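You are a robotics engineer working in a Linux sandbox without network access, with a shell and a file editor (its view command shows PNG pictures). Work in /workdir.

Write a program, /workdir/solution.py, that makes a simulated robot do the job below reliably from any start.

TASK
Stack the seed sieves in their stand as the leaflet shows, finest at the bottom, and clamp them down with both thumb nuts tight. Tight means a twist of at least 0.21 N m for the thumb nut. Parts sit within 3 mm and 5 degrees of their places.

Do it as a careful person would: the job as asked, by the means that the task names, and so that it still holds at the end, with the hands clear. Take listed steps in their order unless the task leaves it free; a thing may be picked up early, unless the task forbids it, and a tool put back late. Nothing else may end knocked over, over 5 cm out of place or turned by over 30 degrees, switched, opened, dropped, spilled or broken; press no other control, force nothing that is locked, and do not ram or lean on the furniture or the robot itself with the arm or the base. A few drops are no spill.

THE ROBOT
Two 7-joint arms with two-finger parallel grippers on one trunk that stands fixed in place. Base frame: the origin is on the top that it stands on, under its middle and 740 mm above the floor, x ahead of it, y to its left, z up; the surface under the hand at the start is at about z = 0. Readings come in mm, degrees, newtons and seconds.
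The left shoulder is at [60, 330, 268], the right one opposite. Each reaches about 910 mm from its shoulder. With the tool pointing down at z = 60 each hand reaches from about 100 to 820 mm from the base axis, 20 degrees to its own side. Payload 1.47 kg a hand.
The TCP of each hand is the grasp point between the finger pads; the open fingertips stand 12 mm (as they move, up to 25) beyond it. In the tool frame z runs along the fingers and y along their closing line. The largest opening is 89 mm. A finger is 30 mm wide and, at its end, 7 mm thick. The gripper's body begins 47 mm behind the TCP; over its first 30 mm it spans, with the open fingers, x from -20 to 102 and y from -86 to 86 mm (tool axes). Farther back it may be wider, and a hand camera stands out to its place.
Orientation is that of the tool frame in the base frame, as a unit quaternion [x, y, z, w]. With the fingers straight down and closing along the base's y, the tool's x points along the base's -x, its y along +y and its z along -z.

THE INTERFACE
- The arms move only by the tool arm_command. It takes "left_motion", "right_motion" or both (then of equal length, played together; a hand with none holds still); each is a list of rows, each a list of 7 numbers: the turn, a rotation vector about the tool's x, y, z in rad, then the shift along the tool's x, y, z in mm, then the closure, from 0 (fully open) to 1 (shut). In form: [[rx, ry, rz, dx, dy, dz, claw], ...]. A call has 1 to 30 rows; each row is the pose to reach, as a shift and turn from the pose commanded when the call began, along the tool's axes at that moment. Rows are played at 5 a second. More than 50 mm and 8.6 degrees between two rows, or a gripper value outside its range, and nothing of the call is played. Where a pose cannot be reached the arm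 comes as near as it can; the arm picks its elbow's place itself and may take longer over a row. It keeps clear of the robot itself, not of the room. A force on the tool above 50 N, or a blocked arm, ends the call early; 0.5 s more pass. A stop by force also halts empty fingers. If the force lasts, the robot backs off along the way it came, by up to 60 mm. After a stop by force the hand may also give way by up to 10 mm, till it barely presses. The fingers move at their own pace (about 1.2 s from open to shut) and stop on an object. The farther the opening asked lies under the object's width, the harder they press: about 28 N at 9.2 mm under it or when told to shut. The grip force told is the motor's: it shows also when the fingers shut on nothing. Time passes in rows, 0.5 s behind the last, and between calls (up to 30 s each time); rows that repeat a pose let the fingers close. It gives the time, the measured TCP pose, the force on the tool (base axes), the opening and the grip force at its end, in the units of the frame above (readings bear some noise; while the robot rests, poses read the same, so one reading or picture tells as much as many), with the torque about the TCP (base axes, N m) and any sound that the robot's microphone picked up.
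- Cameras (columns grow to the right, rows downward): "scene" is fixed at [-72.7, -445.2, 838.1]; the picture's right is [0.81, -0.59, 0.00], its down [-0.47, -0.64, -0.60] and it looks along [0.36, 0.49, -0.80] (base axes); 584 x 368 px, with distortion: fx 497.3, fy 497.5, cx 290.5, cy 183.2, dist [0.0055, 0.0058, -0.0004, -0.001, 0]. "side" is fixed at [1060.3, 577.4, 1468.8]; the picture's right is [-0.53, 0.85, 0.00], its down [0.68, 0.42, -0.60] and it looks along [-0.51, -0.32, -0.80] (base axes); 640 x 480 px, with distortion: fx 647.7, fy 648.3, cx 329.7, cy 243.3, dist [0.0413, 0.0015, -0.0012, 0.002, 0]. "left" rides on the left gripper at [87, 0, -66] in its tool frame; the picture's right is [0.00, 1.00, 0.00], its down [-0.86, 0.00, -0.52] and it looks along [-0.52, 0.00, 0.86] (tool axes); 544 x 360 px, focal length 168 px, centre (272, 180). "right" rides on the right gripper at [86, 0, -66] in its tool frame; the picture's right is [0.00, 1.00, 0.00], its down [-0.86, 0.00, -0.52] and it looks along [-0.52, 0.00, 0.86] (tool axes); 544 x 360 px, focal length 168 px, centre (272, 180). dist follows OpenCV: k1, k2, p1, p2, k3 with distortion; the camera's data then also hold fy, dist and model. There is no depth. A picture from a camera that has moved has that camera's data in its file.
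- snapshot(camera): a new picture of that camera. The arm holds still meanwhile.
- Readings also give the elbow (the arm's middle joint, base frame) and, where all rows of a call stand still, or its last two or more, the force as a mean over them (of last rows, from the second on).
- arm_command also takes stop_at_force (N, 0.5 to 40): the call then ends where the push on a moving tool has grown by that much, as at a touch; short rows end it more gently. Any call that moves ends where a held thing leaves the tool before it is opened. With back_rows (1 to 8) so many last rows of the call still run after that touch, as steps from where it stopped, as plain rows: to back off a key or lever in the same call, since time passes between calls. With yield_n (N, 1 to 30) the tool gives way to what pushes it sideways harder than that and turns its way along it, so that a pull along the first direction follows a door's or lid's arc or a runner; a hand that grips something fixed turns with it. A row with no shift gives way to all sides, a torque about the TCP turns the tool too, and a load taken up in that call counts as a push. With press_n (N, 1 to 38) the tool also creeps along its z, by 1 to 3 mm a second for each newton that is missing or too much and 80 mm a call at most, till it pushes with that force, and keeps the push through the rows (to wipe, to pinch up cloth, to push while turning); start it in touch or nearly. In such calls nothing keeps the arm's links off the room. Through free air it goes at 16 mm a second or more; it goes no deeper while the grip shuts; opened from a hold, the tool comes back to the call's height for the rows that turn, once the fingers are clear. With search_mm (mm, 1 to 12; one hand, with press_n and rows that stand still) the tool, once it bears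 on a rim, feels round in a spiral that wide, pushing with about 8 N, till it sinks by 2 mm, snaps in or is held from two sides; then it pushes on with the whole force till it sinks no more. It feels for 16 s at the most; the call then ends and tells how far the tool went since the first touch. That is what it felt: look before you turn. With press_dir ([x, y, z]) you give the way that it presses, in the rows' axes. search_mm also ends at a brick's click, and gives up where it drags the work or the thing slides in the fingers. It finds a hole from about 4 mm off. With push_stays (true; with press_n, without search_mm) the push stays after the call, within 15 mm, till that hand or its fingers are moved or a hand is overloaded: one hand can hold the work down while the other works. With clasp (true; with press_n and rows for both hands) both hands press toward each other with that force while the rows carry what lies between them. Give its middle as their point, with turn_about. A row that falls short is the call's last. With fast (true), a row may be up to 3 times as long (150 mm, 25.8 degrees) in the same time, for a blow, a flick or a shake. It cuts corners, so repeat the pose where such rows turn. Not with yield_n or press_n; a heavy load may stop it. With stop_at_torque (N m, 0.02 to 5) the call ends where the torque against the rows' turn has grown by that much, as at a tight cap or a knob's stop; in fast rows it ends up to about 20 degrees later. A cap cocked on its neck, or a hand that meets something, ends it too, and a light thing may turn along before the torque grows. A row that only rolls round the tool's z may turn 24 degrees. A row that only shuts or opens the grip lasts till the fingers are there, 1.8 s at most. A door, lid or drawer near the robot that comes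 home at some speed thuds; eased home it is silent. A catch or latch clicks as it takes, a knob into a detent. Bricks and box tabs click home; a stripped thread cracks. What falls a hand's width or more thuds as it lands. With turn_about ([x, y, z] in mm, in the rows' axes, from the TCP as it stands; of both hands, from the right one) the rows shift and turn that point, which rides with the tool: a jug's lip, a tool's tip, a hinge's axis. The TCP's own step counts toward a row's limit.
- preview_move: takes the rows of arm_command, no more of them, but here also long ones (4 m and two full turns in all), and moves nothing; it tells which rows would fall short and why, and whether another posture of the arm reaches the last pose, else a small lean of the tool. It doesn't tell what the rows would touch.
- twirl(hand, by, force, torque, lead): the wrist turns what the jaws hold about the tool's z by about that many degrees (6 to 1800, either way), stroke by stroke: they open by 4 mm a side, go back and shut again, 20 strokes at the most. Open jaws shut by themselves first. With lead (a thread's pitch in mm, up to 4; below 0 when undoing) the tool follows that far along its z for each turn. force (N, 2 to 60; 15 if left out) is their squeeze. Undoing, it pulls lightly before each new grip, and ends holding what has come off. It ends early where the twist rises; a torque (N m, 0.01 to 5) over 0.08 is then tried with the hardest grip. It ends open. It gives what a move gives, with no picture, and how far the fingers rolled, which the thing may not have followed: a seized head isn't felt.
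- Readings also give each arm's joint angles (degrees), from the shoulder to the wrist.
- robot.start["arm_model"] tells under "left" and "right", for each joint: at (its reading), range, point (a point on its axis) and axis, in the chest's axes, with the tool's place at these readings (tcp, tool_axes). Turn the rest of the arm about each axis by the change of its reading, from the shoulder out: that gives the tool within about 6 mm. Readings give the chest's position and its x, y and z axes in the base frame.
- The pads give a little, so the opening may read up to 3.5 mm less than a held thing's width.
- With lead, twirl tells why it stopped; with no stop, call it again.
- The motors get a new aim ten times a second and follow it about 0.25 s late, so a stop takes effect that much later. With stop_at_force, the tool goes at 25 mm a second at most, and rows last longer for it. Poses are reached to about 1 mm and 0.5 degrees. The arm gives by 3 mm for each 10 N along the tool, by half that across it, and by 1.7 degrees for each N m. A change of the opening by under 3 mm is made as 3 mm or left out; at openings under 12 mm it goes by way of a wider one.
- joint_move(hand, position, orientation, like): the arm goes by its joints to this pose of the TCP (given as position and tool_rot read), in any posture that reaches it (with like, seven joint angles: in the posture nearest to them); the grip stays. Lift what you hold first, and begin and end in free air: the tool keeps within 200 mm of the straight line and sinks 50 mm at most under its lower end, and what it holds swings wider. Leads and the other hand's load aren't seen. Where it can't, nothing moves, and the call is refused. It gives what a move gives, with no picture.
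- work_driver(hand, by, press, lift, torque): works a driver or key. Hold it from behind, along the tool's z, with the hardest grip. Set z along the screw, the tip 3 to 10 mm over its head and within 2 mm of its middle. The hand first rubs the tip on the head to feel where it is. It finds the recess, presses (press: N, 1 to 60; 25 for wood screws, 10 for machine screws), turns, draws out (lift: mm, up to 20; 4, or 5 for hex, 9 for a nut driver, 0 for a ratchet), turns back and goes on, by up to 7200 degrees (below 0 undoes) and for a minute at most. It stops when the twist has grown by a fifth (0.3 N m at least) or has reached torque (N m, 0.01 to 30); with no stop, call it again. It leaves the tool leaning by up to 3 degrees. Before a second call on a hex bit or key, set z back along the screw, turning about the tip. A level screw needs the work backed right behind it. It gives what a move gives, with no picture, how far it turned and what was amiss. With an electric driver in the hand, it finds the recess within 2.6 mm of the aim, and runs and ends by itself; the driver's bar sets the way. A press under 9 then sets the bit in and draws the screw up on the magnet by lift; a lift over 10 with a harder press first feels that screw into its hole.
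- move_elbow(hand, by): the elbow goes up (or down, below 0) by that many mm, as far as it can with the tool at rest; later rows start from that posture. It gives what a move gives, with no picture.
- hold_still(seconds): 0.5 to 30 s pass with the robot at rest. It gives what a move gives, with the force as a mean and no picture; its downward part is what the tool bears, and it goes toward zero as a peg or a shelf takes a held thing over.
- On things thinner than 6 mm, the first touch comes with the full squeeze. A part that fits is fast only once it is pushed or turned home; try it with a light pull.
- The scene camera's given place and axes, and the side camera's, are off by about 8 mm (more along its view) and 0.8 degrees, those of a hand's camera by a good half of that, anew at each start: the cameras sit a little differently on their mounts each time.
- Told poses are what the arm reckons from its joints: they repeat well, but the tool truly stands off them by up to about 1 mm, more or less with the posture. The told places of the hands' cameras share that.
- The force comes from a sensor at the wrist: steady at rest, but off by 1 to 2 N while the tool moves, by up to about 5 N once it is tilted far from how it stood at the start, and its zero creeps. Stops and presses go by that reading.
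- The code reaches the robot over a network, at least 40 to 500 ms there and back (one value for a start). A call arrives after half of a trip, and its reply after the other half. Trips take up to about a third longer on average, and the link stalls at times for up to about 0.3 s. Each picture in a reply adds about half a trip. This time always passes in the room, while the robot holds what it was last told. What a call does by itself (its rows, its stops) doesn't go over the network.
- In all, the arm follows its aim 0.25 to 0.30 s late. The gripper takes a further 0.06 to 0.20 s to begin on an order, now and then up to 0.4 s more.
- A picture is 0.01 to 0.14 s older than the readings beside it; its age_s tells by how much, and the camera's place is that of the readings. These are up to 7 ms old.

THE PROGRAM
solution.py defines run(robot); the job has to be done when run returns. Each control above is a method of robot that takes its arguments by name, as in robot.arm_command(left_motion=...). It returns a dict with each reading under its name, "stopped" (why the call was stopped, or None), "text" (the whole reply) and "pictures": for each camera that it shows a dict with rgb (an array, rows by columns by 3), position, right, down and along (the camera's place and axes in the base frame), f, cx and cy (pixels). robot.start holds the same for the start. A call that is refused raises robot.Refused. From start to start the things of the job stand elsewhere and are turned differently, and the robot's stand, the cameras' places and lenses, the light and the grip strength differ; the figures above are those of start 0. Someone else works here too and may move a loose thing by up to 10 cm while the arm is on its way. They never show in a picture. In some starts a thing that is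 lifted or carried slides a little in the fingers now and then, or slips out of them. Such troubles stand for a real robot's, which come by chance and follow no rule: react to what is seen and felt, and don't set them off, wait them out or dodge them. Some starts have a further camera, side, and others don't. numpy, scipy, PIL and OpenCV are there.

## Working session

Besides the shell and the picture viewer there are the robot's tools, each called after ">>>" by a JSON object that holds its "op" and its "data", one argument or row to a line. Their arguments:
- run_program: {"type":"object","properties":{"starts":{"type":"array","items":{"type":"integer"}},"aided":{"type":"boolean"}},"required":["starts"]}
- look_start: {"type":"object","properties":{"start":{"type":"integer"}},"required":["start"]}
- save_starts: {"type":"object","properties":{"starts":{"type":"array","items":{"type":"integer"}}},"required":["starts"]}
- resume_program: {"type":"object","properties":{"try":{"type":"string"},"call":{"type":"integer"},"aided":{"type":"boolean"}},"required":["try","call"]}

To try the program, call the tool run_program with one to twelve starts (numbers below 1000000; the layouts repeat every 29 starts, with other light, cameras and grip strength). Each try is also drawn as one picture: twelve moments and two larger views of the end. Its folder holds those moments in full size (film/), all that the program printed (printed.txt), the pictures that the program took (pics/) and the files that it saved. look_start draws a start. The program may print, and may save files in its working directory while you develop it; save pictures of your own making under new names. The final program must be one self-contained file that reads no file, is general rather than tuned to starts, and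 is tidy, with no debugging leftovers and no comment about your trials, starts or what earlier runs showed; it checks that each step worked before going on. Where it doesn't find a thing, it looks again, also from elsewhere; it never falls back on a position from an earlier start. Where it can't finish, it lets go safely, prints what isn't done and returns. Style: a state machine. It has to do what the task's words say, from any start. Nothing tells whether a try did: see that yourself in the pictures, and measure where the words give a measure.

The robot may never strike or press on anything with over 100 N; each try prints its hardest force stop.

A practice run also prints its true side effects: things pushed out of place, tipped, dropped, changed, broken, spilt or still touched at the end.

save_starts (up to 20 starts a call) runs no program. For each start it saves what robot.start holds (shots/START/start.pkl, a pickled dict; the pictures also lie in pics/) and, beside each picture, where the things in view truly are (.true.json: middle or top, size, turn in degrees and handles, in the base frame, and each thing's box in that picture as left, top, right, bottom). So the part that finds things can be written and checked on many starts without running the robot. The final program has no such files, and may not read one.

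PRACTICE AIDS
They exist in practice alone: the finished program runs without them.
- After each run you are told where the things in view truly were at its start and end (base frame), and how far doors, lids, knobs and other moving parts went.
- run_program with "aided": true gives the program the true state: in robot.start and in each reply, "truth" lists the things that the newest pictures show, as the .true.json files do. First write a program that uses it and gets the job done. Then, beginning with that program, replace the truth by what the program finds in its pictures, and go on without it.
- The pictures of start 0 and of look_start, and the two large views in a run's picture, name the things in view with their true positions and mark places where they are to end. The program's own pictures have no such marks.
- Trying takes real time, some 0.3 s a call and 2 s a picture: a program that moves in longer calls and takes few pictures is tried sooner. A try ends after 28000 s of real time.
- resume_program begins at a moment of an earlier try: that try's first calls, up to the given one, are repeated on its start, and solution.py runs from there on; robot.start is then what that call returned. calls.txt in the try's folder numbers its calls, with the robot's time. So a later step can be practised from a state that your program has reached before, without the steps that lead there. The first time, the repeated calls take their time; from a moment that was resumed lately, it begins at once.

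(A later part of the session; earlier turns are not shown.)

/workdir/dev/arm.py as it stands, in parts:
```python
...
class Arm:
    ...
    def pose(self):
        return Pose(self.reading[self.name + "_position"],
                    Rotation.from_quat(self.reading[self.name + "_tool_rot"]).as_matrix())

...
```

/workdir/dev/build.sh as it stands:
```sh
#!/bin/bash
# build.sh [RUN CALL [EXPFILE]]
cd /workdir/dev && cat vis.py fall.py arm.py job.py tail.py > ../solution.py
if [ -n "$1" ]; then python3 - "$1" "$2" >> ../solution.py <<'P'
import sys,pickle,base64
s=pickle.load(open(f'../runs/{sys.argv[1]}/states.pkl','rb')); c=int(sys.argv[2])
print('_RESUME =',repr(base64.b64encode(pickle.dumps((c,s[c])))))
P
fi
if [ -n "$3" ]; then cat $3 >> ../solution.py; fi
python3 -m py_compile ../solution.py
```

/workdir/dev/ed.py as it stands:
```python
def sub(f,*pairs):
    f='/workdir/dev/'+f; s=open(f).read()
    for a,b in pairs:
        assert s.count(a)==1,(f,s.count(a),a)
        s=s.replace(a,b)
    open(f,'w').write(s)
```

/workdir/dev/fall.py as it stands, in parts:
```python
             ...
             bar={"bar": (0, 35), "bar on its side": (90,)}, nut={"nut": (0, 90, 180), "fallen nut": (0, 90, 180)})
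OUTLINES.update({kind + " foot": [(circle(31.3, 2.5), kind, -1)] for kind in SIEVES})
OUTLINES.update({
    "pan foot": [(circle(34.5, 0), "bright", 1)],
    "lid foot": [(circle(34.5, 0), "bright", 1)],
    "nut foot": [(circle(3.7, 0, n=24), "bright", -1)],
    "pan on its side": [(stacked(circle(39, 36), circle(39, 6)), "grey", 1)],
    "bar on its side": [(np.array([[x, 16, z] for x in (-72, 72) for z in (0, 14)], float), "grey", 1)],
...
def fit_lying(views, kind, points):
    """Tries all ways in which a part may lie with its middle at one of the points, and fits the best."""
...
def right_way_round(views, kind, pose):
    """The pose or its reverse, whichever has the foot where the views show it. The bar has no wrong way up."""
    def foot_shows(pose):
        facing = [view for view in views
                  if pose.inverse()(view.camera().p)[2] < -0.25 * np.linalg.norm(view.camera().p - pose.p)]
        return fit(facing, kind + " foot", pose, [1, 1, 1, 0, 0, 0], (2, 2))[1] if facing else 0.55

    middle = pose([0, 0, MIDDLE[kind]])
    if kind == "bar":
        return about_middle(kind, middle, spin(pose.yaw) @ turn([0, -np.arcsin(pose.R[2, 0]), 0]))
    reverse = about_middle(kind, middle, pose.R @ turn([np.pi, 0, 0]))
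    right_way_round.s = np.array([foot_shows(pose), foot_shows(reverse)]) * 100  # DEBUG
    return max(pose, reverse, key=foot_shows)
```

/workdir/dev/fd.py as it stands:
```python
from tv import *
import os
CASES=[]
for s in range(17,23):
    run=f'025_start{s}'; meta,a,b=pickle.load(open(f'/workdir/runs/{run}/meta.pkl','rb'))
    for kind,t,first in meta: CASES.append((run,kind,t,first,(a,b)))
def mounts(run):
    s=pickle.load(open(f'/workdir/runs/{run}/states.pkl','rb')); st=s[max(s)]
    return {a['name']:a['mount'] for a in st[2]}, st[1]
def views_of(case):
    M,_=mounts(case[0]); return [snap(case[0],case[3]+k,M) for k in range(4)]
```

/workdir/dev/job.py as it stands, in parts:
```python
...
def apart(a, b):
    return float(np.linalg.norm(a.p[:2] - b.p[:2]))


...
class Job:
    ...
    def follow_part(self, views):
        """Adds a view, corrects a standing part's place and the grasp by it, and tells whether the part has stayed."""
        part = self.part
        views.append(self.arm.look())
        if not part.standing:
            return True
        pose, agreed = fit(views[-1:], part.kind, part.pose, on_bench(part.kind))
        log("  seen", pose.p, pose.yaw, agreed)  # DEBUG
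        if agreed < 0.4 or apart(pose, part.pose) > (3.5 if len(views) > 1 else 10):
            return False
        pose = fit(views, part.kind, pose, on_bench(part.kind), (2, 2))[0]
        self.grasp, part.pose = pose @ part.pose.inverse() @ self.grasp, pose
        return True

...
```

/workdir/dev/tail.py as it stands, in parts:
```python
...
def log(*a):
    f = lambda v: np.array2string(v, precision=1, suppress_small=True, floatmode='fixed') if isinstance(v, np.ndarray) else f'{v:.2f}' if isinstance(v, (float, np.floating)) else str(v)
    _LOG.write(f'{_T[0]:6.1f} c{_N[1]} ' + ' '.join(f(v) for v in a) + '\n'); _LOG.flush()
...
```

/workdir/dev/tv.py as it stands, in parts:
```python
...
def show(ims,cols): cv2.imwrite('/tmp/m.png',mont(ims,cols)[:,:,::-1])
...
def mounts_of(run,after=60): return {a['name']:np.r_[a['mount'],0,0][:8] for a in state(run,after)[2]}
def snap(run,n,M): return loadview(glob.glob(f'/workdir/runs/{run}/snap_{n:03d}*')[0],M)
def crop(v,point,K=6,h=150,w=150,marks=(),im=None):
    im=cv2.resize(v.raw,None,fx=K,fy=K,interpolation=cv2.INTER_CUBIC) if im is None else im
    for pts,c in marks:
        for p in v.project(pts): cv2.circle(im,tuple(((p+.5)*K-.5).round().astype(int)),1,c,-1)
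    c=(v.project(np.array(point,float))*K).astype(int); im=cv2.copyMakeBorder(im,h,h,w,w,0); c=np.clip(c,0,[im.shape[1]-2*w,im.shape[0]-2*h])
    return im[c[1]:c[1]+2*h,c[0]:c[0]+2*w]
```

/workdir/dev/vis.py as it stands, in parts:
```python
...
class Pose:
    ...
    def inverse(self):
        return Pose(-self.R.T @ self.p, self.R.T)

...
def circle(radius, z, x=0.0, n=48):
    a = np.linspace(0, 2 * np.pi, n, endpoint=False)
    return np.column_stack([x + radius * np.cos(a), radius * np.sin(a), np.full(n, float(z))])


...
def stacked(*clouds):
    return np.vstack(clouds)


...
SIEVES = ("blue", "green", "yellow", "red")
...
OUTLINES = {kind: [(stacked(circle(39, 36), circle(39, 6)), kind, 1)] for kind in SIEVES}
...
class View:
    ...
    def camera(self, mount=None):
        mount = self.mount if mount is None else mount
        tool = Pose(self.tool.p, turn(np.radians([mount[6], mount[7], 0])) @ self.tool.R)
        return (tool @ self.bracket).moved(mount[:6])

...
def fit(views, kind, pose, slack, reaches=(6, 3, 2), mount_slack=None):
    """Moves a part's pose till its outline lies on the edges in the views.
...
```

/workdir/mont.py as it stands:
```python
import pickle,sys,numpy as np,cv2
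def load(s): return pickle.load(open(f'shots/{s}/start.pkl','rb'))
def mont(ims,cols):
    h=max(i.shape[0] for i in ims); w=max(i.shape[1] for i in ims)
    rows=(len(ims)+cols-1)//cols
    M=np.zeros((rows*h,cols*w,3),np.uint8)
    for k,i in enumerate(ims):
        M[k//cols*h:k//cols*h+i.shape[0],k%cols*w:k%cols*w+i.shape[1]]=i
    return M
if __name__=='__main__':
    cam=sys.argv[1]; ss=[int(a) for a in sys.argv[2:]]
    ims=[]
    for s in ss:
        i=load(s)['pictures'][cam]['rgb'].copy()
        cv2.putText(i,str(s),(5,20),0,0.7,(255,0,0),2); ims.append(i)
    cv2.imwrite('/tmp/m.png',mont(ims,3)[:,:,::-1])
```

```bash
cd /workdir; python3 - <<'E'
import glob,re,collections
D=collections.defaultdict(list)
for f in sorted(glob.glob('runs/02[2347]_*/log.txt')):
    k=None;i=0
    for l in open(f):
        m=re.search(r'== (\w+) (\w*)',l)
        if m: k=m[2]; i=0; st=m[1]
        m=re.search(r'  seen .* ([\d.]+)$',l)
        if m: D['seen',k,i].append(float(m[1])); i+=1
        m=re.search(r'  held .* ([\d.]+) ([\d.]+)$',l)
        if m: D['held',k,st].append(float(m[1]))
for k in sorted(D): print(k,len(D[k]),sorted(D[k])[:7])
E
cd dev; cat > t6.py <<'E'
from tv import *
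M=mounts_of('027_start23',880)
ims=[]
for n in (222,223,224,225):
    v=snap('027_start23',n,M); ims.append(crop(v,[238,108,18],K=4,h=160,w=160))
M=mounts_of('027_start23',930)
for n in range(226,245):
    v=snap('027_start23',n,M)
    if np.linalg.norm(v.tool.p[:2]-[281,215])<40 and len(ims)<8: ims.append(crop(v,[281.6,214.9,10],K=4,h=160,w=160))
show(ims,4)
E
python3 t6.py
```

```text
Traceback (most recent call last):
  File "<stdin>", line 12, in <module>
TypeError: '<' not supported between instances of 'NoneType' and 'str'
```

View /tmp/m.png

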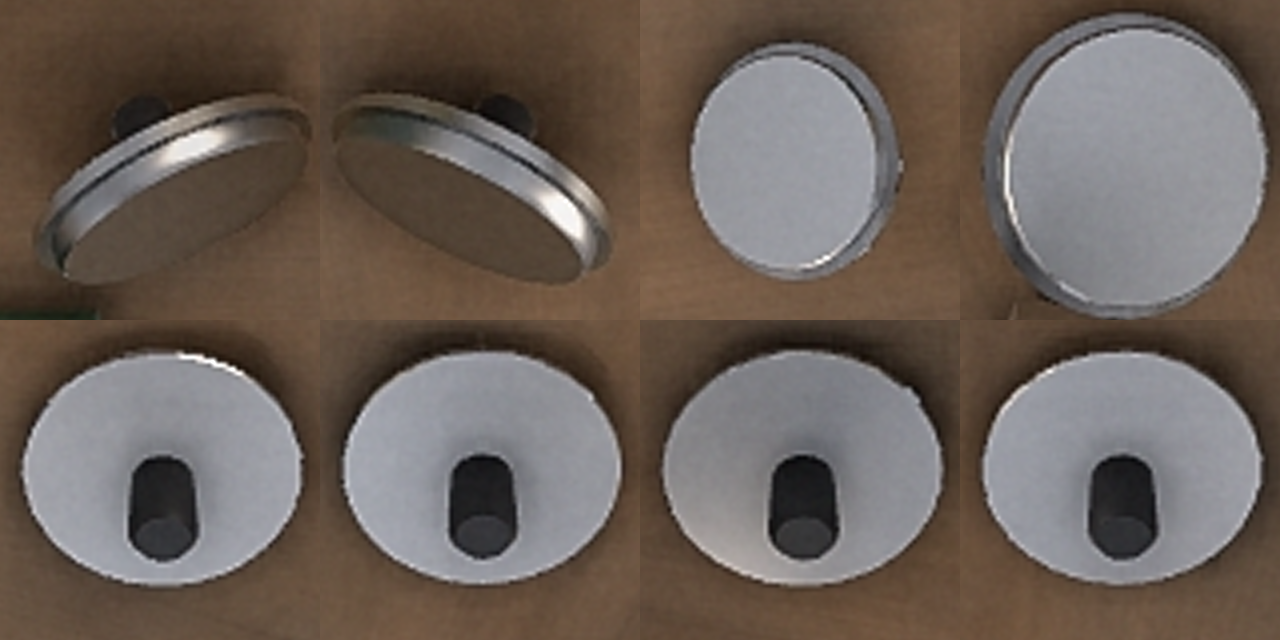

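```bash
cd /workdir/dev; python3 - <<'E'
from ed import sub
sub('fall.py',
('''OUTLINES.update({kind + " foot": [(circle(31.3, 2.5), kind, -1)] for kind in SIEVES})
OUTLINES.update({
    "pan foot": [(circle(34.5, 0), "bright", 1)],
    "lid foot": [(circle(34.5, 0), "bright", 1)],
    "nut foot": [(circle(3.7, 0, n=24), "bright", -1)],
''','''# Each part's mark tells its ends apart: the lid's knob, and the foot of the others.
OUTLINES.update({kind + " mark": [(circle(31.3, 2.5), kind, -1)] for kind in SIEVES})
OUTLINES.update({
    "pan mark": [(circle(34.5, 0), "bright", 1)],
    "lid mark": [(stacked(circle(9, 10), circle(9, 34)), "bright", -1)],
    "nut mark": [(circle(3.7, 0, n=24), "bright", -1)],
'''),
('''    """The pose or its reverse, whichever has the foot where the views show it. The bar has no wrong way up."""
    def foot_shows(pose):
        facing = [view for view in views
                  if pose.inverse()(view.camera().p)[2] < -0.25 * np.linalg.norm(view.camera().p - pose.p)]
        return fit(facing, kind + " foot", pose, [1, 1, 1, 0, 0, 0], (2, 2))[1] if facing else 0.55
''','''    """The pose or its reverse, whichever has the mark where the views show it. The bar has no wrong way up."""
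    def mark_shows(pose):
        end = pose.R[:, 2] if kind == "lid" else -pose.R[:, 2]
        facing = [view for view in views
                  if end @ (view.camera().p - pose.p) > 0.25 * np.linalg.norm(view.camera().p - pose.p)]
        if not facing:
            return 0.68 if kind == "pan" else 0.5
        return fit(facing, kind + " mark", pose, [1, 1, 1, 0, 0, 0], (2, 2))[1]
'''),
('[foot_shows(pose), foot_shows(reverse)]','[mark_shows(pose), mark_shows(reverse)]'),
('key=foot_shows','key=mark_shows'))
E
cat > t6.py <<'E'
from fd import *
exec(open('fall.py').read())
def go(vs,kind,c,t):
    pts=np.array(c)+5*np.array(list(product(range(-4,5),repeat=3)))
    p,a=fit_lying(vs,kind,pts[pts[:,2]>3]); print(kind,t,f'{np.degrees(np.arccos(p.R[2,2])):.0f} a={a:.2f}',right_way_round.s)
import re
for run in ('027_start23','027_start24'):
    L=open(f'../runs/{run}/log.txt').read().split('\n'); k=None
    for i,l in enumerate(L):
        m=re.search(r'== inspect (\w+)',l)
        if m and m[1]=='lid':
            sn=[re.search(r'snap (\d+) truth \[(.*)\] y.* t(\d+)',x) for x in L[i+1:i+5]]
            if all(sn):
                M=mounts_of(run,200); go([snap(run,int(s[1]),M) for s in sn],'lid',eval('['+sn[0][2]+']'),sn[0][3])
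for c in CASES:
    if c[1]=='lid': go(views_of(c),'lid',c[2]['centre'],c[2]['tilt'])
E
python3 t6.py
cd /workdir; python3 - <<'E'
import glob,re,collections
D=collections.defaultdict(list)
for f in sorted(glob.glob('runs/02[2347]_*/log.txt')):
    k='';i=0;st=''
    for l in open(f):
        m=re.search(r'== (\w+) (\w*)',l)
        if m: k=m[2]; i=0; st=m[1]
        m=re.search(r'  seen .* ([\d.]+)$',l)
        if m: D['seen',k,str(i)].append(float(m[1])); i+=1
        m=re.search(r'  held .* ([\d.]+) ([\d.]+)$',l)
        if m: D['held',k,st].append(float(m[1]))
for k in sorted(D): print(k,len(D[k]),sorted(D[k])[:7])
E
```

```text
lid 142 145 a=0.67 [ 9.24 50.  ]
lid 0 0 a=1.00 [96.98 50.  ]
lid 11 122 a=0.44 [ 0. 50.]
lid 11 10 a=1.00 [92.24 50.  ]
lid 0 0 a=1.00 [95.56 50.  ]
lid 142 148 a=0.65 [12.61 50.  ]
lid 15 13 a=0.98 [61.26 50.  ]
lid 0 0 a=1.00 [82.02 50.  ]
lid 0 0 a=1.00 [81.47 50.  ]
lid 0 0 a=1.00 [96.55 50.  ]
('held', '', '') 32 [0.69, 0.73, 0.81, 0.81, 0.81, 0.82, 0.82]
('held', 'bar', 'carry') 18 [0.87, 0.87, 0.88, 0.9, 0.91, 0.91, 0.92]
('held', 'bar', 'seat') 9 [0.88, 0.9, 0.91, 0.92, 0.92, 0.93, 0.94]
('held', 'bar', 'take') 12 [0.98, 0.98, 0.99, 0.99, 0.99, 0.99, 1.0]
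('held', 'blue', 'carry') 10 [0.9, 0.92, 0.93, 0.94, 0.95, 0.95, 0.95]
('held', 'blue', 'seat') 9 [0.75, 0.84, 0.84, 0.85, 0.86, 0.89, 0.92]
('held', 'blue', 'take') 14 [0.87, 0.88, 0.89, 0.92, 0.94, 0.94, 0.95]
('held', 'green', 'carry') 9 [0.97, 0.97, 0.98, 0.98, 0.98, 0.99, 0.99]
('held', 'green', 'seat') 9 [0.94, 0.94, 0.99, 0.99, 0.99, 1.0, 1.0]
('held', 'green', 'take') 11 [0.84, 0.87, 0.88, 0.93, 0.94, 0.96, 0.97]
('held', 'lid', 'carry') 9 [0.87, 0.88, 0.89, 0.93, 0.93, 0.94, 0.95]
('held', 'lid', 'seat') 9 [0.91, 0.92, 0.95, 0.95, 0.95, 0.98, 0.98]
('held', 'lid', 'take') 14 [0.84, 0.85, 0.85, 0.85, 0.88, 0.88, 0.89]
('held', 'nut', 'carry') 78 [0.82, 0.84, 0.84, 0.84, 0.84, 0.84, 0.85]
('held', 'nut', 'seat') 201 [0.88, 0.88, 0.9, 0.91, 0.94, 0.94, 0.94]
('held', 'nut', 'take') 47 [0.88, 0.97, 0.97, 0.97, 1.0, 1.0, 1.0]
('held', 'pan', 'carry') 11 [0.37, 0.69, 0.7, 0.71, 0.72, 0.73, 0.74]
('held', 'pan', 'seat') 11 [0.83, 0.85, 0.85, 0.89, 0.89, 0.9, 0.91]
('held', 'pan', 'take') 15 [0.36, 0.73, 0.76, 0.78, 0.8, 0.84, 0.85]
('held', 'red', 'carry') 10 [0.57, 0.95, 0.95, 0.95, 0.95, 0.97, 0.99]
('held', 'red', 'seat') 9 [0.88, 0.92, 0.95, 0.95, 0.96, 0.98, 0.98]
('held', 'red', 'take') 13 [0.93, 0.95, 0.96, 0.96, 0.96, 0.97, 0.97]
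('held', 'yellow', 'carry') 9 [0.91, 0.92, 0.93, 0.94, 0.94, 0.94, 0.94]
('held', 'yellow', 'seat') 9 [0.78, 0.8, 0.83, 0.85, 0.85, 0.87, 0.89]
('held', 'yellow', 'take') 11 [0.83, 0.95, 0.96, 0.96, 0.97, 0.98, 0.98]
('seen', '', '0') 6 [0.73, 0.79, 0.98, 1.0, 1.0, 1.0]
('seen', '', '1') 6 [0.15, 0.97, 0.98, 1.0, 1.0, 1.0]
('seen', '', '10') 4 [0.95, 0.96, 1.0, 1.0]
('seen', '', '11') 4 [0.86, 0.93, 0.96, 0.96]
('seen', '', '12') 3 [0.97, 1.0, 1.0]
('seen', '', '13') 3 [0.93, 0.94, 1.0]
('seen', '', '14') 2 [0.97, 1.0]
('seen', '', '15') 2 [0.94, 0.97]
('seen', '', '16') 1 [0.99]
('seen', '', '17') 1 [1.0]
('seen', '', '18') 1 [0.96]
('seen', '', '19') 1 [0.97]
('seen', '', '2') 6 [0.71, 0.73, 0.78, 0.88, 1.0, 1.0]
('seen', '', '20') 1 [0.99]
('seen', '', '3') 4 [0.78, 0.89, 0.93, 1.0]
('seen', '', '4') 4 [0.75, 0.87, 1.0, 1.0]
('seen', '', '5') 4 [0.68, 0.98, 0.98, 0.99]
('seen', '', '6') 4 [0.8, 0.93, 0.98, 1.0]
('seen', '', '7') 4 [0.9, 0.95, 0.98, 0.98]
('seen', '', '8') 4 [0.55, 0.94, 0.98, 1.0]
('seen', '', '9') 4 [0.73, 0.99, 1.0, 1.0]
('seen', 'bar', '0') 12 [0.8, 0.81, 0.84, 0.97, 0.99, 1.0, 1.0]
('seen', 'bar', '1') 12 [0.91, 0.91, 0.99, 1.0, 1.0, 1.0, 1.0]
('seen', 'bar', '2') 12 [0.92, 0.93, 0.99, 0.99, 0.99, 1.0, 1.0]
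('seen', 'blue', '0') 15 [0.0, 0.79, 0.82, 0.85, 0.87, 0.87, 0.88]
('seen', 'blue', '1') 14 [0.73, 0.95, 0.95, 0.95, 0.97, 0.97, 0.97]
('seen', 'blue', '2') 14 [0.56, 0.72, 0.87, 0.98, 0.99, 0.99, 1.0]
('seen', 'green', '0') 12 [0.9, 0.9, 0.9, 0.9, 0.92, 0.92, 0.94]
('seen', 'green', '1') 12 [0.0, 0.93, 0.94, 0.95, 0.95, 0.96, 0.97]
('seen', 'green', '2') 11 [0.89, 0.9, 0.92, 0.94, 0.95, 0.96, 0.96]
('seen', 'lid', '0') 14 [1.0, 1.0, 1.0, 1.0, 1.0, 1.0, 1.0]
('seen', 'lid', '1') 14 [0.99, 1.0, 1.0, 1.0, 1.0, 1.0, 1.0]
('seen', 'lid', '2') 14 [0.8, 0.86, 0.87, 0.89, 0.89, 0.9, 0.9]
('seen', 'nut', '0') 50 [1.0, 1.0, 1.0, 1.0, 1.0, 1.0, 1.0]
('seen', 'nut', '1') 50 [0.0, 0.82, 0.82, 0.84, 0.86, 0.88, 0.88]
('seen', 'nut', '2') 49 [0.35, 0.45, 0.45, 0.5, 0.52, 0.57, 0.59]
('seen', 'pan', '0') 19 [0.72, 0.75, 0.77, 0.79, 0.81, 0.82, 0.83]
('seen', 'pan', '1') 17 [0.0, 0.12, 0.83, 0.88, 0.96, 0.99, 1.0]
('seen', 'pan', '2') 15 [0.56, 0.76, 0.78, 0.81, 0.86, 0.86, 0.95]
('seen', 'red', '0') 13 [0.85, 0.88, 0.9, 0.91, 0.92, 0.93, 0.93]
('seen', 'red', '1') 13 [0.92, 0.93, 0.93, 0.93, 0.94, 0.94, 0.95]
('seen', 'red', '2') 13 [0.77, 0.78, 0.81, 0.87, 0.88, 0.89, 0.89]
('seen', 'yellow', '0') 11 [0.63, 0.65, 0.67, 0.71, 0.73, 0.74, 0.74]
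('seen', 'yellow', '1') 11 [0.58, 0.69, 0.72, 0.73, 0.73, 0.79, 0.81]
('seen', 'yellow', '2') 11 [0.45, 0.45, 0.46, 0.47, 0.51, 0.52, 0.56]
```

```bash
cd /workdir/dev; python3 - <<'E'
from ed import sub
sub('fall.py',('return 0.68 if kind == "pan" else 0.5','return dict(pan=0.68, lid=0.35).get(kind, 0.5)'))
sub('job.py',('''        if agreed < 0.4 or apart(pose, part.pose) > (3.5 if len(views) > 1 else 10):
''','''        least, farthest = (0.4, 10) if len(views) == 1 else (0.25, 3.5)
        if agreed < least or apart(pose, part.pose) > farthest:
'''))
E
./build.sh; cat exp_mis.py >> ../solution.py; cat >> ../solution.py <<'E'
_SEED = 1; _KINDS = ('pan', 'lid', 'bar', 'nut')
_MODES = {'': ['near', 'top'], 'pan': ['near'], 'lid': ['near', 'top'], 'bar': ['side', 'near'], 'nut': ['near', 'top']}
E
cat brief.py
```

```text
import sys,re
last=''
for l in open(f'/workdir/runs/{sys.argv[1]}/log.txt'):
    l=l.rstrip(); m=re.match(r'\s*([\d.]+) c(\d+)\s+(.*)',l)
    if not m: print(l); continue
    t,c,s=m.groups(); s=re.sub(r'\s+',' ',s).replace('[ ','[')
    if s.startswith('snap'):
        if 'truth' in s: last=s[s.index('truth'):].replace('.0','')
        continue
    if s.startswith('lying'): print(t,c,s,'<=',last)
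    elif s.startswith(('MISHAP','set down','TROUBLE','MOVED','!')) and s!='! arm_command heard: thud' and 'twirl' not in s: print(t,c,s[:170])
    elif s.startswith('grasp') and (len(sys.argv)>2 or abs(float(s.split()[-2]))>1): print(t,c,s)
```

>>> {"op": "run_program", "data": {
  "starts": [25,26,27,28],
  "aided": true
}}

```text
start 25: the program ran to its end; ended at 1798 s after 956 calls; force stops 0; side effects: none; picture: runs/028_start25/film.png
truly, at the start (base frame, mm): catch pan middle [414.0, -387.0, 18.0], turned 92.0 degrees; blue seed sieve middle [200.0, 264.0, 18.0], turned 9.0 degrees; green seed sieve middle [374.0, -251.0, 18.0], turned 93.0 degrees; yellow seed sieve middle [425.0, 129.0, 18.0], turned 168.0 degrees; red seed sieve middle [179.0, -191.0, 18.0], turned 87.0 degrees; sieve lid middle [297.0, 119.0, 18.0], turned 22.0 degrees; clamp bar middle [156.0, 35.0, 7.0], turned -145.0 degrees; thumb nut middle [278.0, -253.0, 12.0], turned -81.0 degrees; thumb nut middle [304.0, 249.0, 12.0], turned -150.0 degrees; seed sieve leaflet middle [645.0, 73.0, 133.0], turned -92.0 degrees; sieve stand middle [320.0, -50.0, 100.0], turned -90.0 degrees
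truly, at the end (base frame, mm): catch pan middle [320.0, -50.0, 34.0], turned 109.0 degrees; blue seed sieve middle [320.0, -50.0, 64.0], turned 37.0 degrees; green seed sieve middle [320.0, -51.0, 94.0], turned 108.0 degrees; yellow seed sieve middle [320.0, -50.0, 124.0], turned 170.0 degrees; red seed sieve middle [320.0, -50.0, 154.0], turned 37.0 degrees; sieve lid middle [321.0, -50.0, 183.0], turned 17.0 degrees; clamp bar middle [320.0, -50.0, 183.0], turned -90.0 degrees; thumb nut middle [320.0, -107.0, 202.0], turned 167.0 degrees; thumb nut middle [320.0, 7.0, 202.0], turned 133.0 degrees
* pan near
* lid top
* bar side
* nut near
choose (nut): there is no room to grasp the part
* nut near
The sieves are stacked and both nuts are tight.
END 9 1797

start 26: the program ran to its end; ended at 2051 s after 882 calls; force stops 0; side effects: sieve bar was dropped, not set down; sieve pan was dropped, not set down; sieve lid was dropped, not set down; picture: runs/028_start26/film.png
truly, at the start (base frame, mm): catch pan middle [461.0, -298.0, 18.0], turned 105.0 degrees; blue seed sieve middle [250.0, 335.0, 18.0], turned -80.0 degrees; green seed sieve middle [341.0, -173.0, 18.0], turned -39.0 degrees; yellow seed sieve middle [468.0, 217.0, 18.0], turned -170.0 degrees; red seed sieve middle [217.0, -96.0, 18.0], turned -25.0 degrees; sieve lid middle [349.0, 164.0, 18.0], turned 92.0 degrees; clamp bar middle [511.0, -77.0, 7.0], turned 78.0 degrees; thumb nut middle [311.0, -278.0, 12.0], turned 57.0 degrees; thumb nut middle [372.0, 255.0, 12.0], turned -10.0 degrees; sieve stand middle [370.0, 0.0, 100.0], turned -90.0 degrees; seed sieve leaflet middle [682.0, 15.0, 133.0], turned -88.0 degrees
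truly, at the end (base frame, mm): catch pan middle [371.0, -1.0, 34.0], turned 91.0 degrees; blue seed sieve middle [371.0, 0.0, 64.0], turned -122.0 degrees; green seed sieve middle [371.0, -1.0, 94.0], turned -34.0 degrees; yellow seed sieve middle [371.0, 0.0, 124.0], turned -177.0 degrees; red seed sieve middle [370.0, 0.0, 154.0], turned -51.0 degrees; sieve lid middle [369.0, 0.0, 183.0], turned 60.0 degrees; clamp bar middle [370.0, 0.0, 183.0], turned 90.0 degrees; thumb nut middle [370.0, 57.0, 202.0], turned 14.0 degrees; thumb nut middle [370.0, -57.0, 203.0], turned 157.0 degrees
* pan near
* lid near
move_aside (lid): stopped in row 4 (left hand): the held thing left the tool; the commanded pose is now the measured one
* bar near
* nut top
* nut top
The sieves are stacked and both nuts are tight.
END 9 2050

start 27: the program ran to its end; ended at 10134 s after 5152 calls; force stops 0; side effects: none; picture: runs/028_start27/film.png
truly, at the start (base frame, mm): catch pan middle [403.0, -212.0, 18.0], turned 17.0 degrees; blue seed sieve middle [401.0, 433.0, 18.0], turned 49.0 degrees; green seed sieve middle [476.0, -82.0, 18.0], turned 94.0 degrees; yellow seed sieve middle [504.0, 222.0, 18.0], turned 175.0 degrees; red seed sieve middle [176.0, -76.0, 18.0], turned -48.0 degrees; sieve lid middle [237.0, 230.0, 18.0], turned -74.0 degrees; clamp bar middle [167.0, 55.0, 7.0], turned 150.0 degrees; thumb nut middle [310.0, -135.0, 12.0], turned -3.0 degrees; thumb nut middle [333.0, 264.0, 12.0], turned -24.0 degrees; sieve stand middle [370.0, 100.0, 100.0], turned -90.0 degrees; seed sieve leaflet middle [694.0, 56.0, 133.0], turned -80.0 degrees
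truly, at the end (base frame, mm): catch pan middle [370.0, 100.0, 34.0], turned -52.0 degrees; blue seed sieve middle [371.0, 100.0, 64.0], turned 3.0 degrees; green seed sieve middle [370.0, 99.0, 94.0], turned 91.0 degrees; yellow seed sieve middle [370.0, 100.0, 124.0], turned 76.0 degrees; red seed sieve middle [370.0, 100.0, 154.0], turned -86.0 degrees; sieve lid middle [370.0, 100.0, 183.0], turned -53.0 degrees; clamp bar middle [286.0, 62.0, 7.0], turned 92.0 degrees; thumb nut middle [310.0, -135.0, 12.0], turned -3.0 degrees; thumb nut middle [333.0, 264.0, 12.0], turned -24.0 degrees
bar): there is no room to grasp the part
choose (bar): there is no room to grasp the part
choose (bar): there is no room to grasp the part
choose (bar): there is no room to grasp the part
choose (bar): there is no room to grasp the part
choose (bar): there is no room to grasp the part
choose (bar): there is no room to grasp the part
choose (bar): there is no room to grasp the part
choose (bar): there is no room to grasp the part
choose (bar): there is no room to grasp the part
choose (bar): there is no room to grasp the part
choose (bar): there is no room to grasp the part
choose (bar): there is no room to grasp the part
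choose (bar): there is no room to grasp the part
choose (bar): there is no room to grasp the part
choose (bar): there is no room to grasp the part
choose (bar): there is no room to grasp the part
choose (bar): there is no room to grasp the part
choose (bar): there is no room to grasp the part
choose (bar): there is no room to grasp the part
choose (bar): there is no room to grasp the part
choose (bar): there is no room to grasp the part
choose (bar): there is no room to grasp the part
choose (bar): there is no room to grasp the part
choose (bar): there is no room to grasp the part
choose (bar): there is no room to grasp the part
choose (bar): there is no room to grasp the part
choose (bar): there is no room to grasp the part
choose (bar): there is no room to grasp the part
choose (bar): there is no room to grasp the part
choose (bar): there is no room to grasp the part
choose (bar): there is no room to grasp the part
choose (bar): there is no room to grasp the part
choose (bar): there is no room to grasp the part
choose (bar): there is no room to grasp the part
choose (bar): there is no room to grasp the part
choose (bar): there is no room to grasp the part
choose (bar): there is no room to grasp the part
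choose (bar): there is no room to grasp the part
choose (bar): there is no room to grasp the part
choose (bar): there is no room to grasp the part
choose (bar): there is no room to grasp the part
choose (bar): there is no room to grasp the part
choose (bar): there is no room to grasp the part
choose (bar): there is no room to grasp the part
choose (bar): there is no room to grasp the part
choose (bar): there is no room to grasp the part
choose (bar): there is no room to grasp the part
choose (bar): there is no room to grasp the part
choose (bar): there is no room to grasp the part
Not done: bar, nut, nut, tightening the nuts.
END 6 10133

start 28: the program ran to its end; ended at 5142 s after 2418 calls; force stops 0; side effects: sieve nut1 on the floor; picture: runs/028_start28/film.png
truly, at the start (base frame, mm): catch pan middle [407.0, -246.0, 18.0], turned -99.0 degrees; blue seed sieve middle [233.0, 356.0, 18.0], turned -105.0 degrees; green seed sieve middle [514.0, -61.0, 18.0], turned -3.0 degrees; yellow seed sieve middle [521.0, 97.0, 18.0], turned 4.0 degrees; red seed sieve middle [163.0, -25.0, 18.0], turned -106.0 degrees; sieve lid middle [580.0, 282.0, 18.0], turned 104.0 degrees; clamp bar middle [238.0, 148.0, 7.0], turned 119.0 degrees; thumb nut middle [193.0, -211.0, 12.0], turned -4.0 degrees; thumb nut middle [392.0, 216.0, 12.0], turned 106.0 degrees; sieve stand middle [370.0, 50.0, 100.0], turned -90.0 degrees; seed sieve leaflet middle [712.0, -9.0, 133.0], turned -85.0 degrees
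truly, at the end (base frame, mm): catch pan middle [371.0, 50.0, 34.0], turned -101.0 degrees; blue seed sieve middle [370.0, 50.0, 64.0], turned -156.0 degrees; green seed sieve middle [371.0, 49.0, 94.0], turned -5.0 degrees; yellow seed sieve middle [370.0, 49.0, 124.0], turned 0.0 degrees; red seed sieve middle [371.0, 49.0, 154.0], turned -150.0 degrees; sieve lid middle [371.0, 49.0, 183.0], turned 9.0 degrees; clamp bar middle [370.0, 49.0, 183.0], turned 90.0 degrees; thumb nut middle [370.0, -7.0, 202.0], turned -122.0 degrees; thumb nut middle [-627.0, -169.0, -728.0], turned -45.0 degrees
* pan near
* lid near
* bar side
* nut top
inspect (nut): the right arm fell short
inspect (nut): the right arm fell short
inspect (nut): the right arm fell short
inspect (nut): the right arm fell short
approach (nut): the left arm fell short
inspect (nut): the right arm fell short
inspect (nut): the right arm fell short
inspect (nut): the right arm fell short
choose (nut): there is no room to grasp the part
inspect (nut): the right arm fell short
inspect (nut): the right arm fell short
Not done: nut, tightening the nuts.
END 8 5142
```

```bash
cd /workdir/dev; for s in 25 26 27 28; do echo "=== $s"; python3 brief.py 028_start$s | cut -c1-190 | uniq -f2 | head -34; done
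```

```text
=== 25
90.8 51 MISHAP pan near
161.9 88 lying [369.8 -108.8 16.7] [1.6 0.3 100.0] 0.87 [68.0 42.1] <= truth [370, -109, 34] y126 t0
168.1 92 grasp pan right [-35.5 382.1 47.9 6.6 -15.0 0.5]
185.6 103 set down -14.52 None -4 500 0 77.60
256.7 137 lying [557.5 -295.1 0.6] [1.4 0.5 100.0] 0.88 [68.0 46.1] <= truth [558, -295, 18] y88 t0
293.8 166 grasp blue left [-24.5 158.6 31.3 29.5 -15.0 -0.0]
311.4 179 set down -14.85 None 20 250 0 76.80
425.3 289 grasp red right [-49.3 183.6 31.3 28.7 -15.0 -0.0]
447.6 303 set down -14.94 None -12 400 0 76.80
506.6 347 MISHAP lid top
639.9 412 lying [136.0 30.3 43.7] [-30.2 60.7 -73.5] 0.20 [5.8 35.0] <= truth [320, -53, 186] y21 t11
668.5 427 lying [318.8 -55.7 168.0] [4.4 17.1 98.4] 0.99 [73.5 35.0] <= truth [320, -53, 186] y21 t11
689.2 441 set down 9.82 None -12 400 45 17.60
759.4 476 lying [453.0 -244.7 -0.2] [-0.6 -0.2 100.0] 1.00 [80.6 35.0] <= truth [453, -245, 18] y1 t0
810.9 516 MISHAP bar side
816.3 519 ! arm_command left hand out of reach, approached as far as the arm can: row 5 (row 5: joint 4 at its end (1 is at the shoulder); short by 12.0 mm and 6.0 degrees)
884.5 554 lying [231.5 396.0 -0.1] [-0.0 0.1 100.0] 0.99 [80.6 35.0] <= truth [232, 396, 7] y-73 t180
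895.6 557 grasp bar left [19.6 183.5 30.1 92.4 -15.0 -0.0]
912.8 570 set down -14.83 None 20 250 90 32.00
975.2 604 lying [304.3 515.2 -0.1] [-0.0 0.1 100.0] 1.00 [80.6 35.0] <= truth [304, 515, 7] y-74 t180
1048.9 649 MISHAP nut near
1118.5 686 lying [347.5 71.1 16.7] [82.9 -55.7 -4.8] 0.86 [50.0 0.0] <= truth [358, 65, 12] y-103 t0
1296.2 722 TROUBLE there is no room to grasp the part
1358.2 756 lying [357.7 64.0 -0.4] [1.1 -0.8 100.0] 0.92 [0.0 50.0] <= truth [358, 65, 12] y-103 t0
1364.1 759 grasp nut right [-53.2 497.1 33.0 36.8 -15.0 -0.0]
1382.2 772 set down -15.13 None -60 550 45 31.20
1416.2 793 MISHAP nut near
1492.3 830 lying [91.8 184.7 25.3] [-3.4 3.1 -99.9] 0.88 [50.0 100.0] <= truth [92, 185, 12] y131 t180
1497.4 861 grasp nut left [-78.4 152.1 30.1 30.2 -15.0 -2.5]
1518.4 873 set down -14.10 -30 -36 250 90 32.00
1534.7 879 set down 59.76 -30 -36 250 90 32.00
1553.7 886 set down 60.00 None -36 250 90 30.80
1626.0 922 lying [250.6 168.8 -0.0] [1.5 0.1 100.0] 1.00 [50.0 0.0] <= truth [251, 169, 12] y-172 t0
=== 26
106.3 51 MISHAP pan near
258.6 116 lying [417.5 -74.8 17.1] [1.1 -0.6 100.0] 0.91 [68.0 40.7] <= truth [418, -75, 34] y119 t0
287.2 131 set down -0.75 None -4 400 90 77.10
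365.8 165 lying [459.1 -302.1 0.7] [0.5 0.4 100.0] 0.97 [68.0 43.2] <= truth [460, -302, 18] y69 t0
411.3 195 grasp blue left [1.8 190.2 31.3 31.8 -15.0 -0.0]
431.6 208 set down -13.29 None 20 250 45 77.50
634.9 334 MISHAP lid near
787.7 399 lying [355.3 209.0 33.1] [7.6 -53.9 -83.9] 0.53 [7.6 35.0] <= truth [357, 199, 18] y-78 t142
813.5 413 set down 5.10 -30 4 425 45 76.80
830.9 419 ! arm_command stopped in row 4 (left hand): the held thing left the tool; the commanded pose is now the measured one
830.9 419 TROUBLE stopped in row 4 (left hand): the held thing left the tool; the commanded pose is now the measured one
909.1 454 lying [437.6 437.0 -0.4] [-0.5 -0.2 100.0] 1.00 [81.5 35.0] <= truth [438, 437, 18] y106 t0
970.4 493 MISHAP bar near
1118.2 558 lying [463.1 -40.7 9.2] [0.0 -0.1 100.0] 1.00 [81.5 35.0] <= truth [465, -41, 16] y108 t90
1150.1 572 set down 0.27 None -4 425 90 14.10
1234.0 610 lying [502.5 -258.3 -0.1] [0.0 -0.2 100.0] 1.00 [81.5 35.0] <= truth [503, -259, 7] y96 t0
1312.6 653 MISHAP nut top
1458.0 718 lying [429.9 -72.2 10.5] [-100.0 2.9 -1.2] 0.37 [29.2 0.0] <= truth [370, -57, 209] y91 t0
1490.0 733 lying [369.8 -57.0 196.7] [-0.8 -0.5 100.0] 0.95 [50.0 13.5] <= truth [370, -57, 209] y91 t0
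1681.8 773 MISHAP nut top
1828.5 838 lying [419.5 53.2 8.4] [-1.6 100.0 1.3] 0.34 [37.5 50.0] <= truth [370, 57, 209] y136 t0
1860.6 853 lying [370.2 56.8 196.8] [2.7 -0.0 100.0] 0.96 [50.0 16.7] <= truth [370, 57, 209] y136 t0
=== 27
90.2 50 MISHAP pan near
164.1 87 lying [487.7 -7.0 36.3] [-0.9 -0.1 -100.0] 0.96 [68.0 91.4] <= truth [487, -7, 18] y86 t180
189.2 101 set down 0.30 -30 12 525 45 78.00
206.9 108 set down 59.64 -30 12 525 45 78.00
223.4 114 set down 59.73 None 12 525 45 77.50
296.4 149 lying [576.5 437.6 0.6] [0.6 -0.4 100.0] 0.99 [68.0 45.8] <= truth [576, 437, 18] y-12 t0
480.7 288 MISHAP lid top
613.1 353 lying [210.1 41.0 41.8] [29.7 54.3 -78.5] 0.22 [6.8 35.0] <= truth [370, 99, 186] y-68 t9
640.2 368 lying [370.2 96.0 167.8] [-0.6 15.0 98.9] 0.99 [84.9 35.0] <= truth [370, 99, 186] y-68 t9
661.5 382 set down -8.53 None 4 400 45 18.00
731.6 416 lying [457.8 359.8 -0.4] [-0.7 0.2 100.0] 1.00 [90.9 35.0] <= truth [457, 360, 18] y-19 t0
781.4 455 MISHAP bar near
851.7 492 lying [286.2 61.5 -0.4] [-0.0 0.2 100.0] 1.00 [90.9 35.0] <= truth [286, 62, 7] y92 t0
858.9 494 TROUBLE there is no room to grasp the part
=== 28
102.0 51 MISHAP pan near
183.0 88 lying [403.2 -87.8 1.1] [2.5 -0.9 100.0] 0.86 [68.0 48.8] <= truth [404, -88, 18] y-87 t0
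226.2 118 grasp blue left [8.4 173.9 31.3 32.4 -15.0 -0.0]
244.8 131 set down -15.34 None 4 250 45 76.80
427.2 252 MISHAP lid near
508.1 289 lying [533.8 119.2 -1.0] [0.2 0.4 100.0] 1.00 [99.6 35.0] <= truth [534, 119, 18] y13 t0
567.6 328 MISHAP bar side
656.4 369 lying [189.4 138.3 -0.1] [-0.0 0.0 100.0] 1.00 [99.6 35.0] <= truth [190, 138, 7] y178 t0
734.1 411 MISHAP nut top
740.9 413 ! arm_command heard: thud, thud
873.7 476 lying [408.9 105.1 8.7] [46.2 88.7 1.0] 0.35 [41.7 50.0] <= truth [193, -211, 12] y-4 t0
904.0 491 lying [415.9 71.8 188.3] [-99.9 0.8 -4.2] 0.32 [0.0 37.5] <= truth [193, -211, 12] y-4 t0
946.8 510 lying [433.3 -21.4 7.3] [-100.0 1.2 -1.2] 0.36 [0.0 0.0] <= truth [193, -211, 12] y-4 t0
963.1 515 ! arm_command right hand out of reach, approached as far as the arm can: row 2 (row 2: the arm would meet the robot's body; short by 34.0 mm and 0.0 degrees)
963.1 515 TROUBLE the right arm fell short
1097.9 579 lying [418.1 133.9 8.5] [-1.5 -100.0 -1.9] 0.34 [37.5 0.0] <= truth [193, -211, 12] y-4 t0
1129.1 594 lying [416.3 72.7 187.0] [-99.9 -0.9 -3.4] 0.34 [0.0 29.2] <= truth [193, -211, 12] y-4 t0
1172.5 613 lying [415.2 -5.4 10.2] [50.9 -86.1 2.0] 0.36 [37.5 50.0] <= truth [193, -211, 12] y-4 t0
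1186.8 617 ! arm_command right hand out of reach, approached as far as the arm can: row 11 (row 11: the arm would meet the robot's body; short by 3.0 mm and 1.0 degrees)
1187.8 618 ! arm_command right hand out of reach, approached as far as the arm can: row 1 (row 1: the arm would meet the robot's body; short by 36.0 mm and 0.0 degrees)
1187.8 618 TROUBLE the right arm fell short
1321.2 680 lying [431.7 -22.4 8.9] [-99.9 3.7 1.4] 0.35 [0.0 0.0] <= truth [193, -211, 12] y-4 t0
1351.9 695 lying [409.2 51.3 191.7] [-99.9 -0.6 -3.1] 0.31 [0.0 0.0] <= truth [193, -211, 12] y-4 t0
1371.5 700 ! arm_command right hand out of reach, approached as far as the arm can: row 2 (row 2: the arm would meet the robot's body; short by 34.0 mm and 0.0 degrees)
1371.5 700 TROUBLE the right arm fell short
1506.9 764 lying [407.9 -20.6 15.9] [99.7 -7.5 -1.5] 0.36 [0.0 0.0] <= truth [193, -211, 12] y-4 t0
1537.4 779 lying [386.4 71.9 185.3] [99.9 1.8 4.2] 0.34 [0.0 0.0] <= truth [193, -211, 12] y-4 t0
1579.5 798 lying [423.6 132.5 8.7] [-3.5 -99.9 -0.6] 0.31 [45.8 0.0] <= truth [193, -211, 12] y-4 t0
1595.1 803 ! arm_command right hand out of reach, approached as far as the arm can: row 2 (row 2: the arm would meet the robot's body; short by 33.0 mm and 0.0 degrees)
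1595.1 803 TROUBLE the right arm fell short
1730.6 867 lying [438.9 120.7 11.7] [-99.5 -9.5 0.2] 0.36 [0.0 45.8] <= truth [193, -211, 12] y-4 t0
1761.6 882 lying [416.2 72.2 186.1] [-99.9 -1.3 -3.7] 0.36 [0.0 25.0] <= truth [193, -211, 12] y-4 t0
1803.7 901 lying [430.9 -22.9 11.1] [-99.5 9.4 -1.6] 0.43 [29.2 0.0] <= truth [193, -211, 12] y-4 t0
1841.2 920 lying [401.8 62.7 16.8] [100.0 -2.8 -0.2] 0.64 [25.0 50.0] <= truth [193, -211, 12] y-4 t0
```

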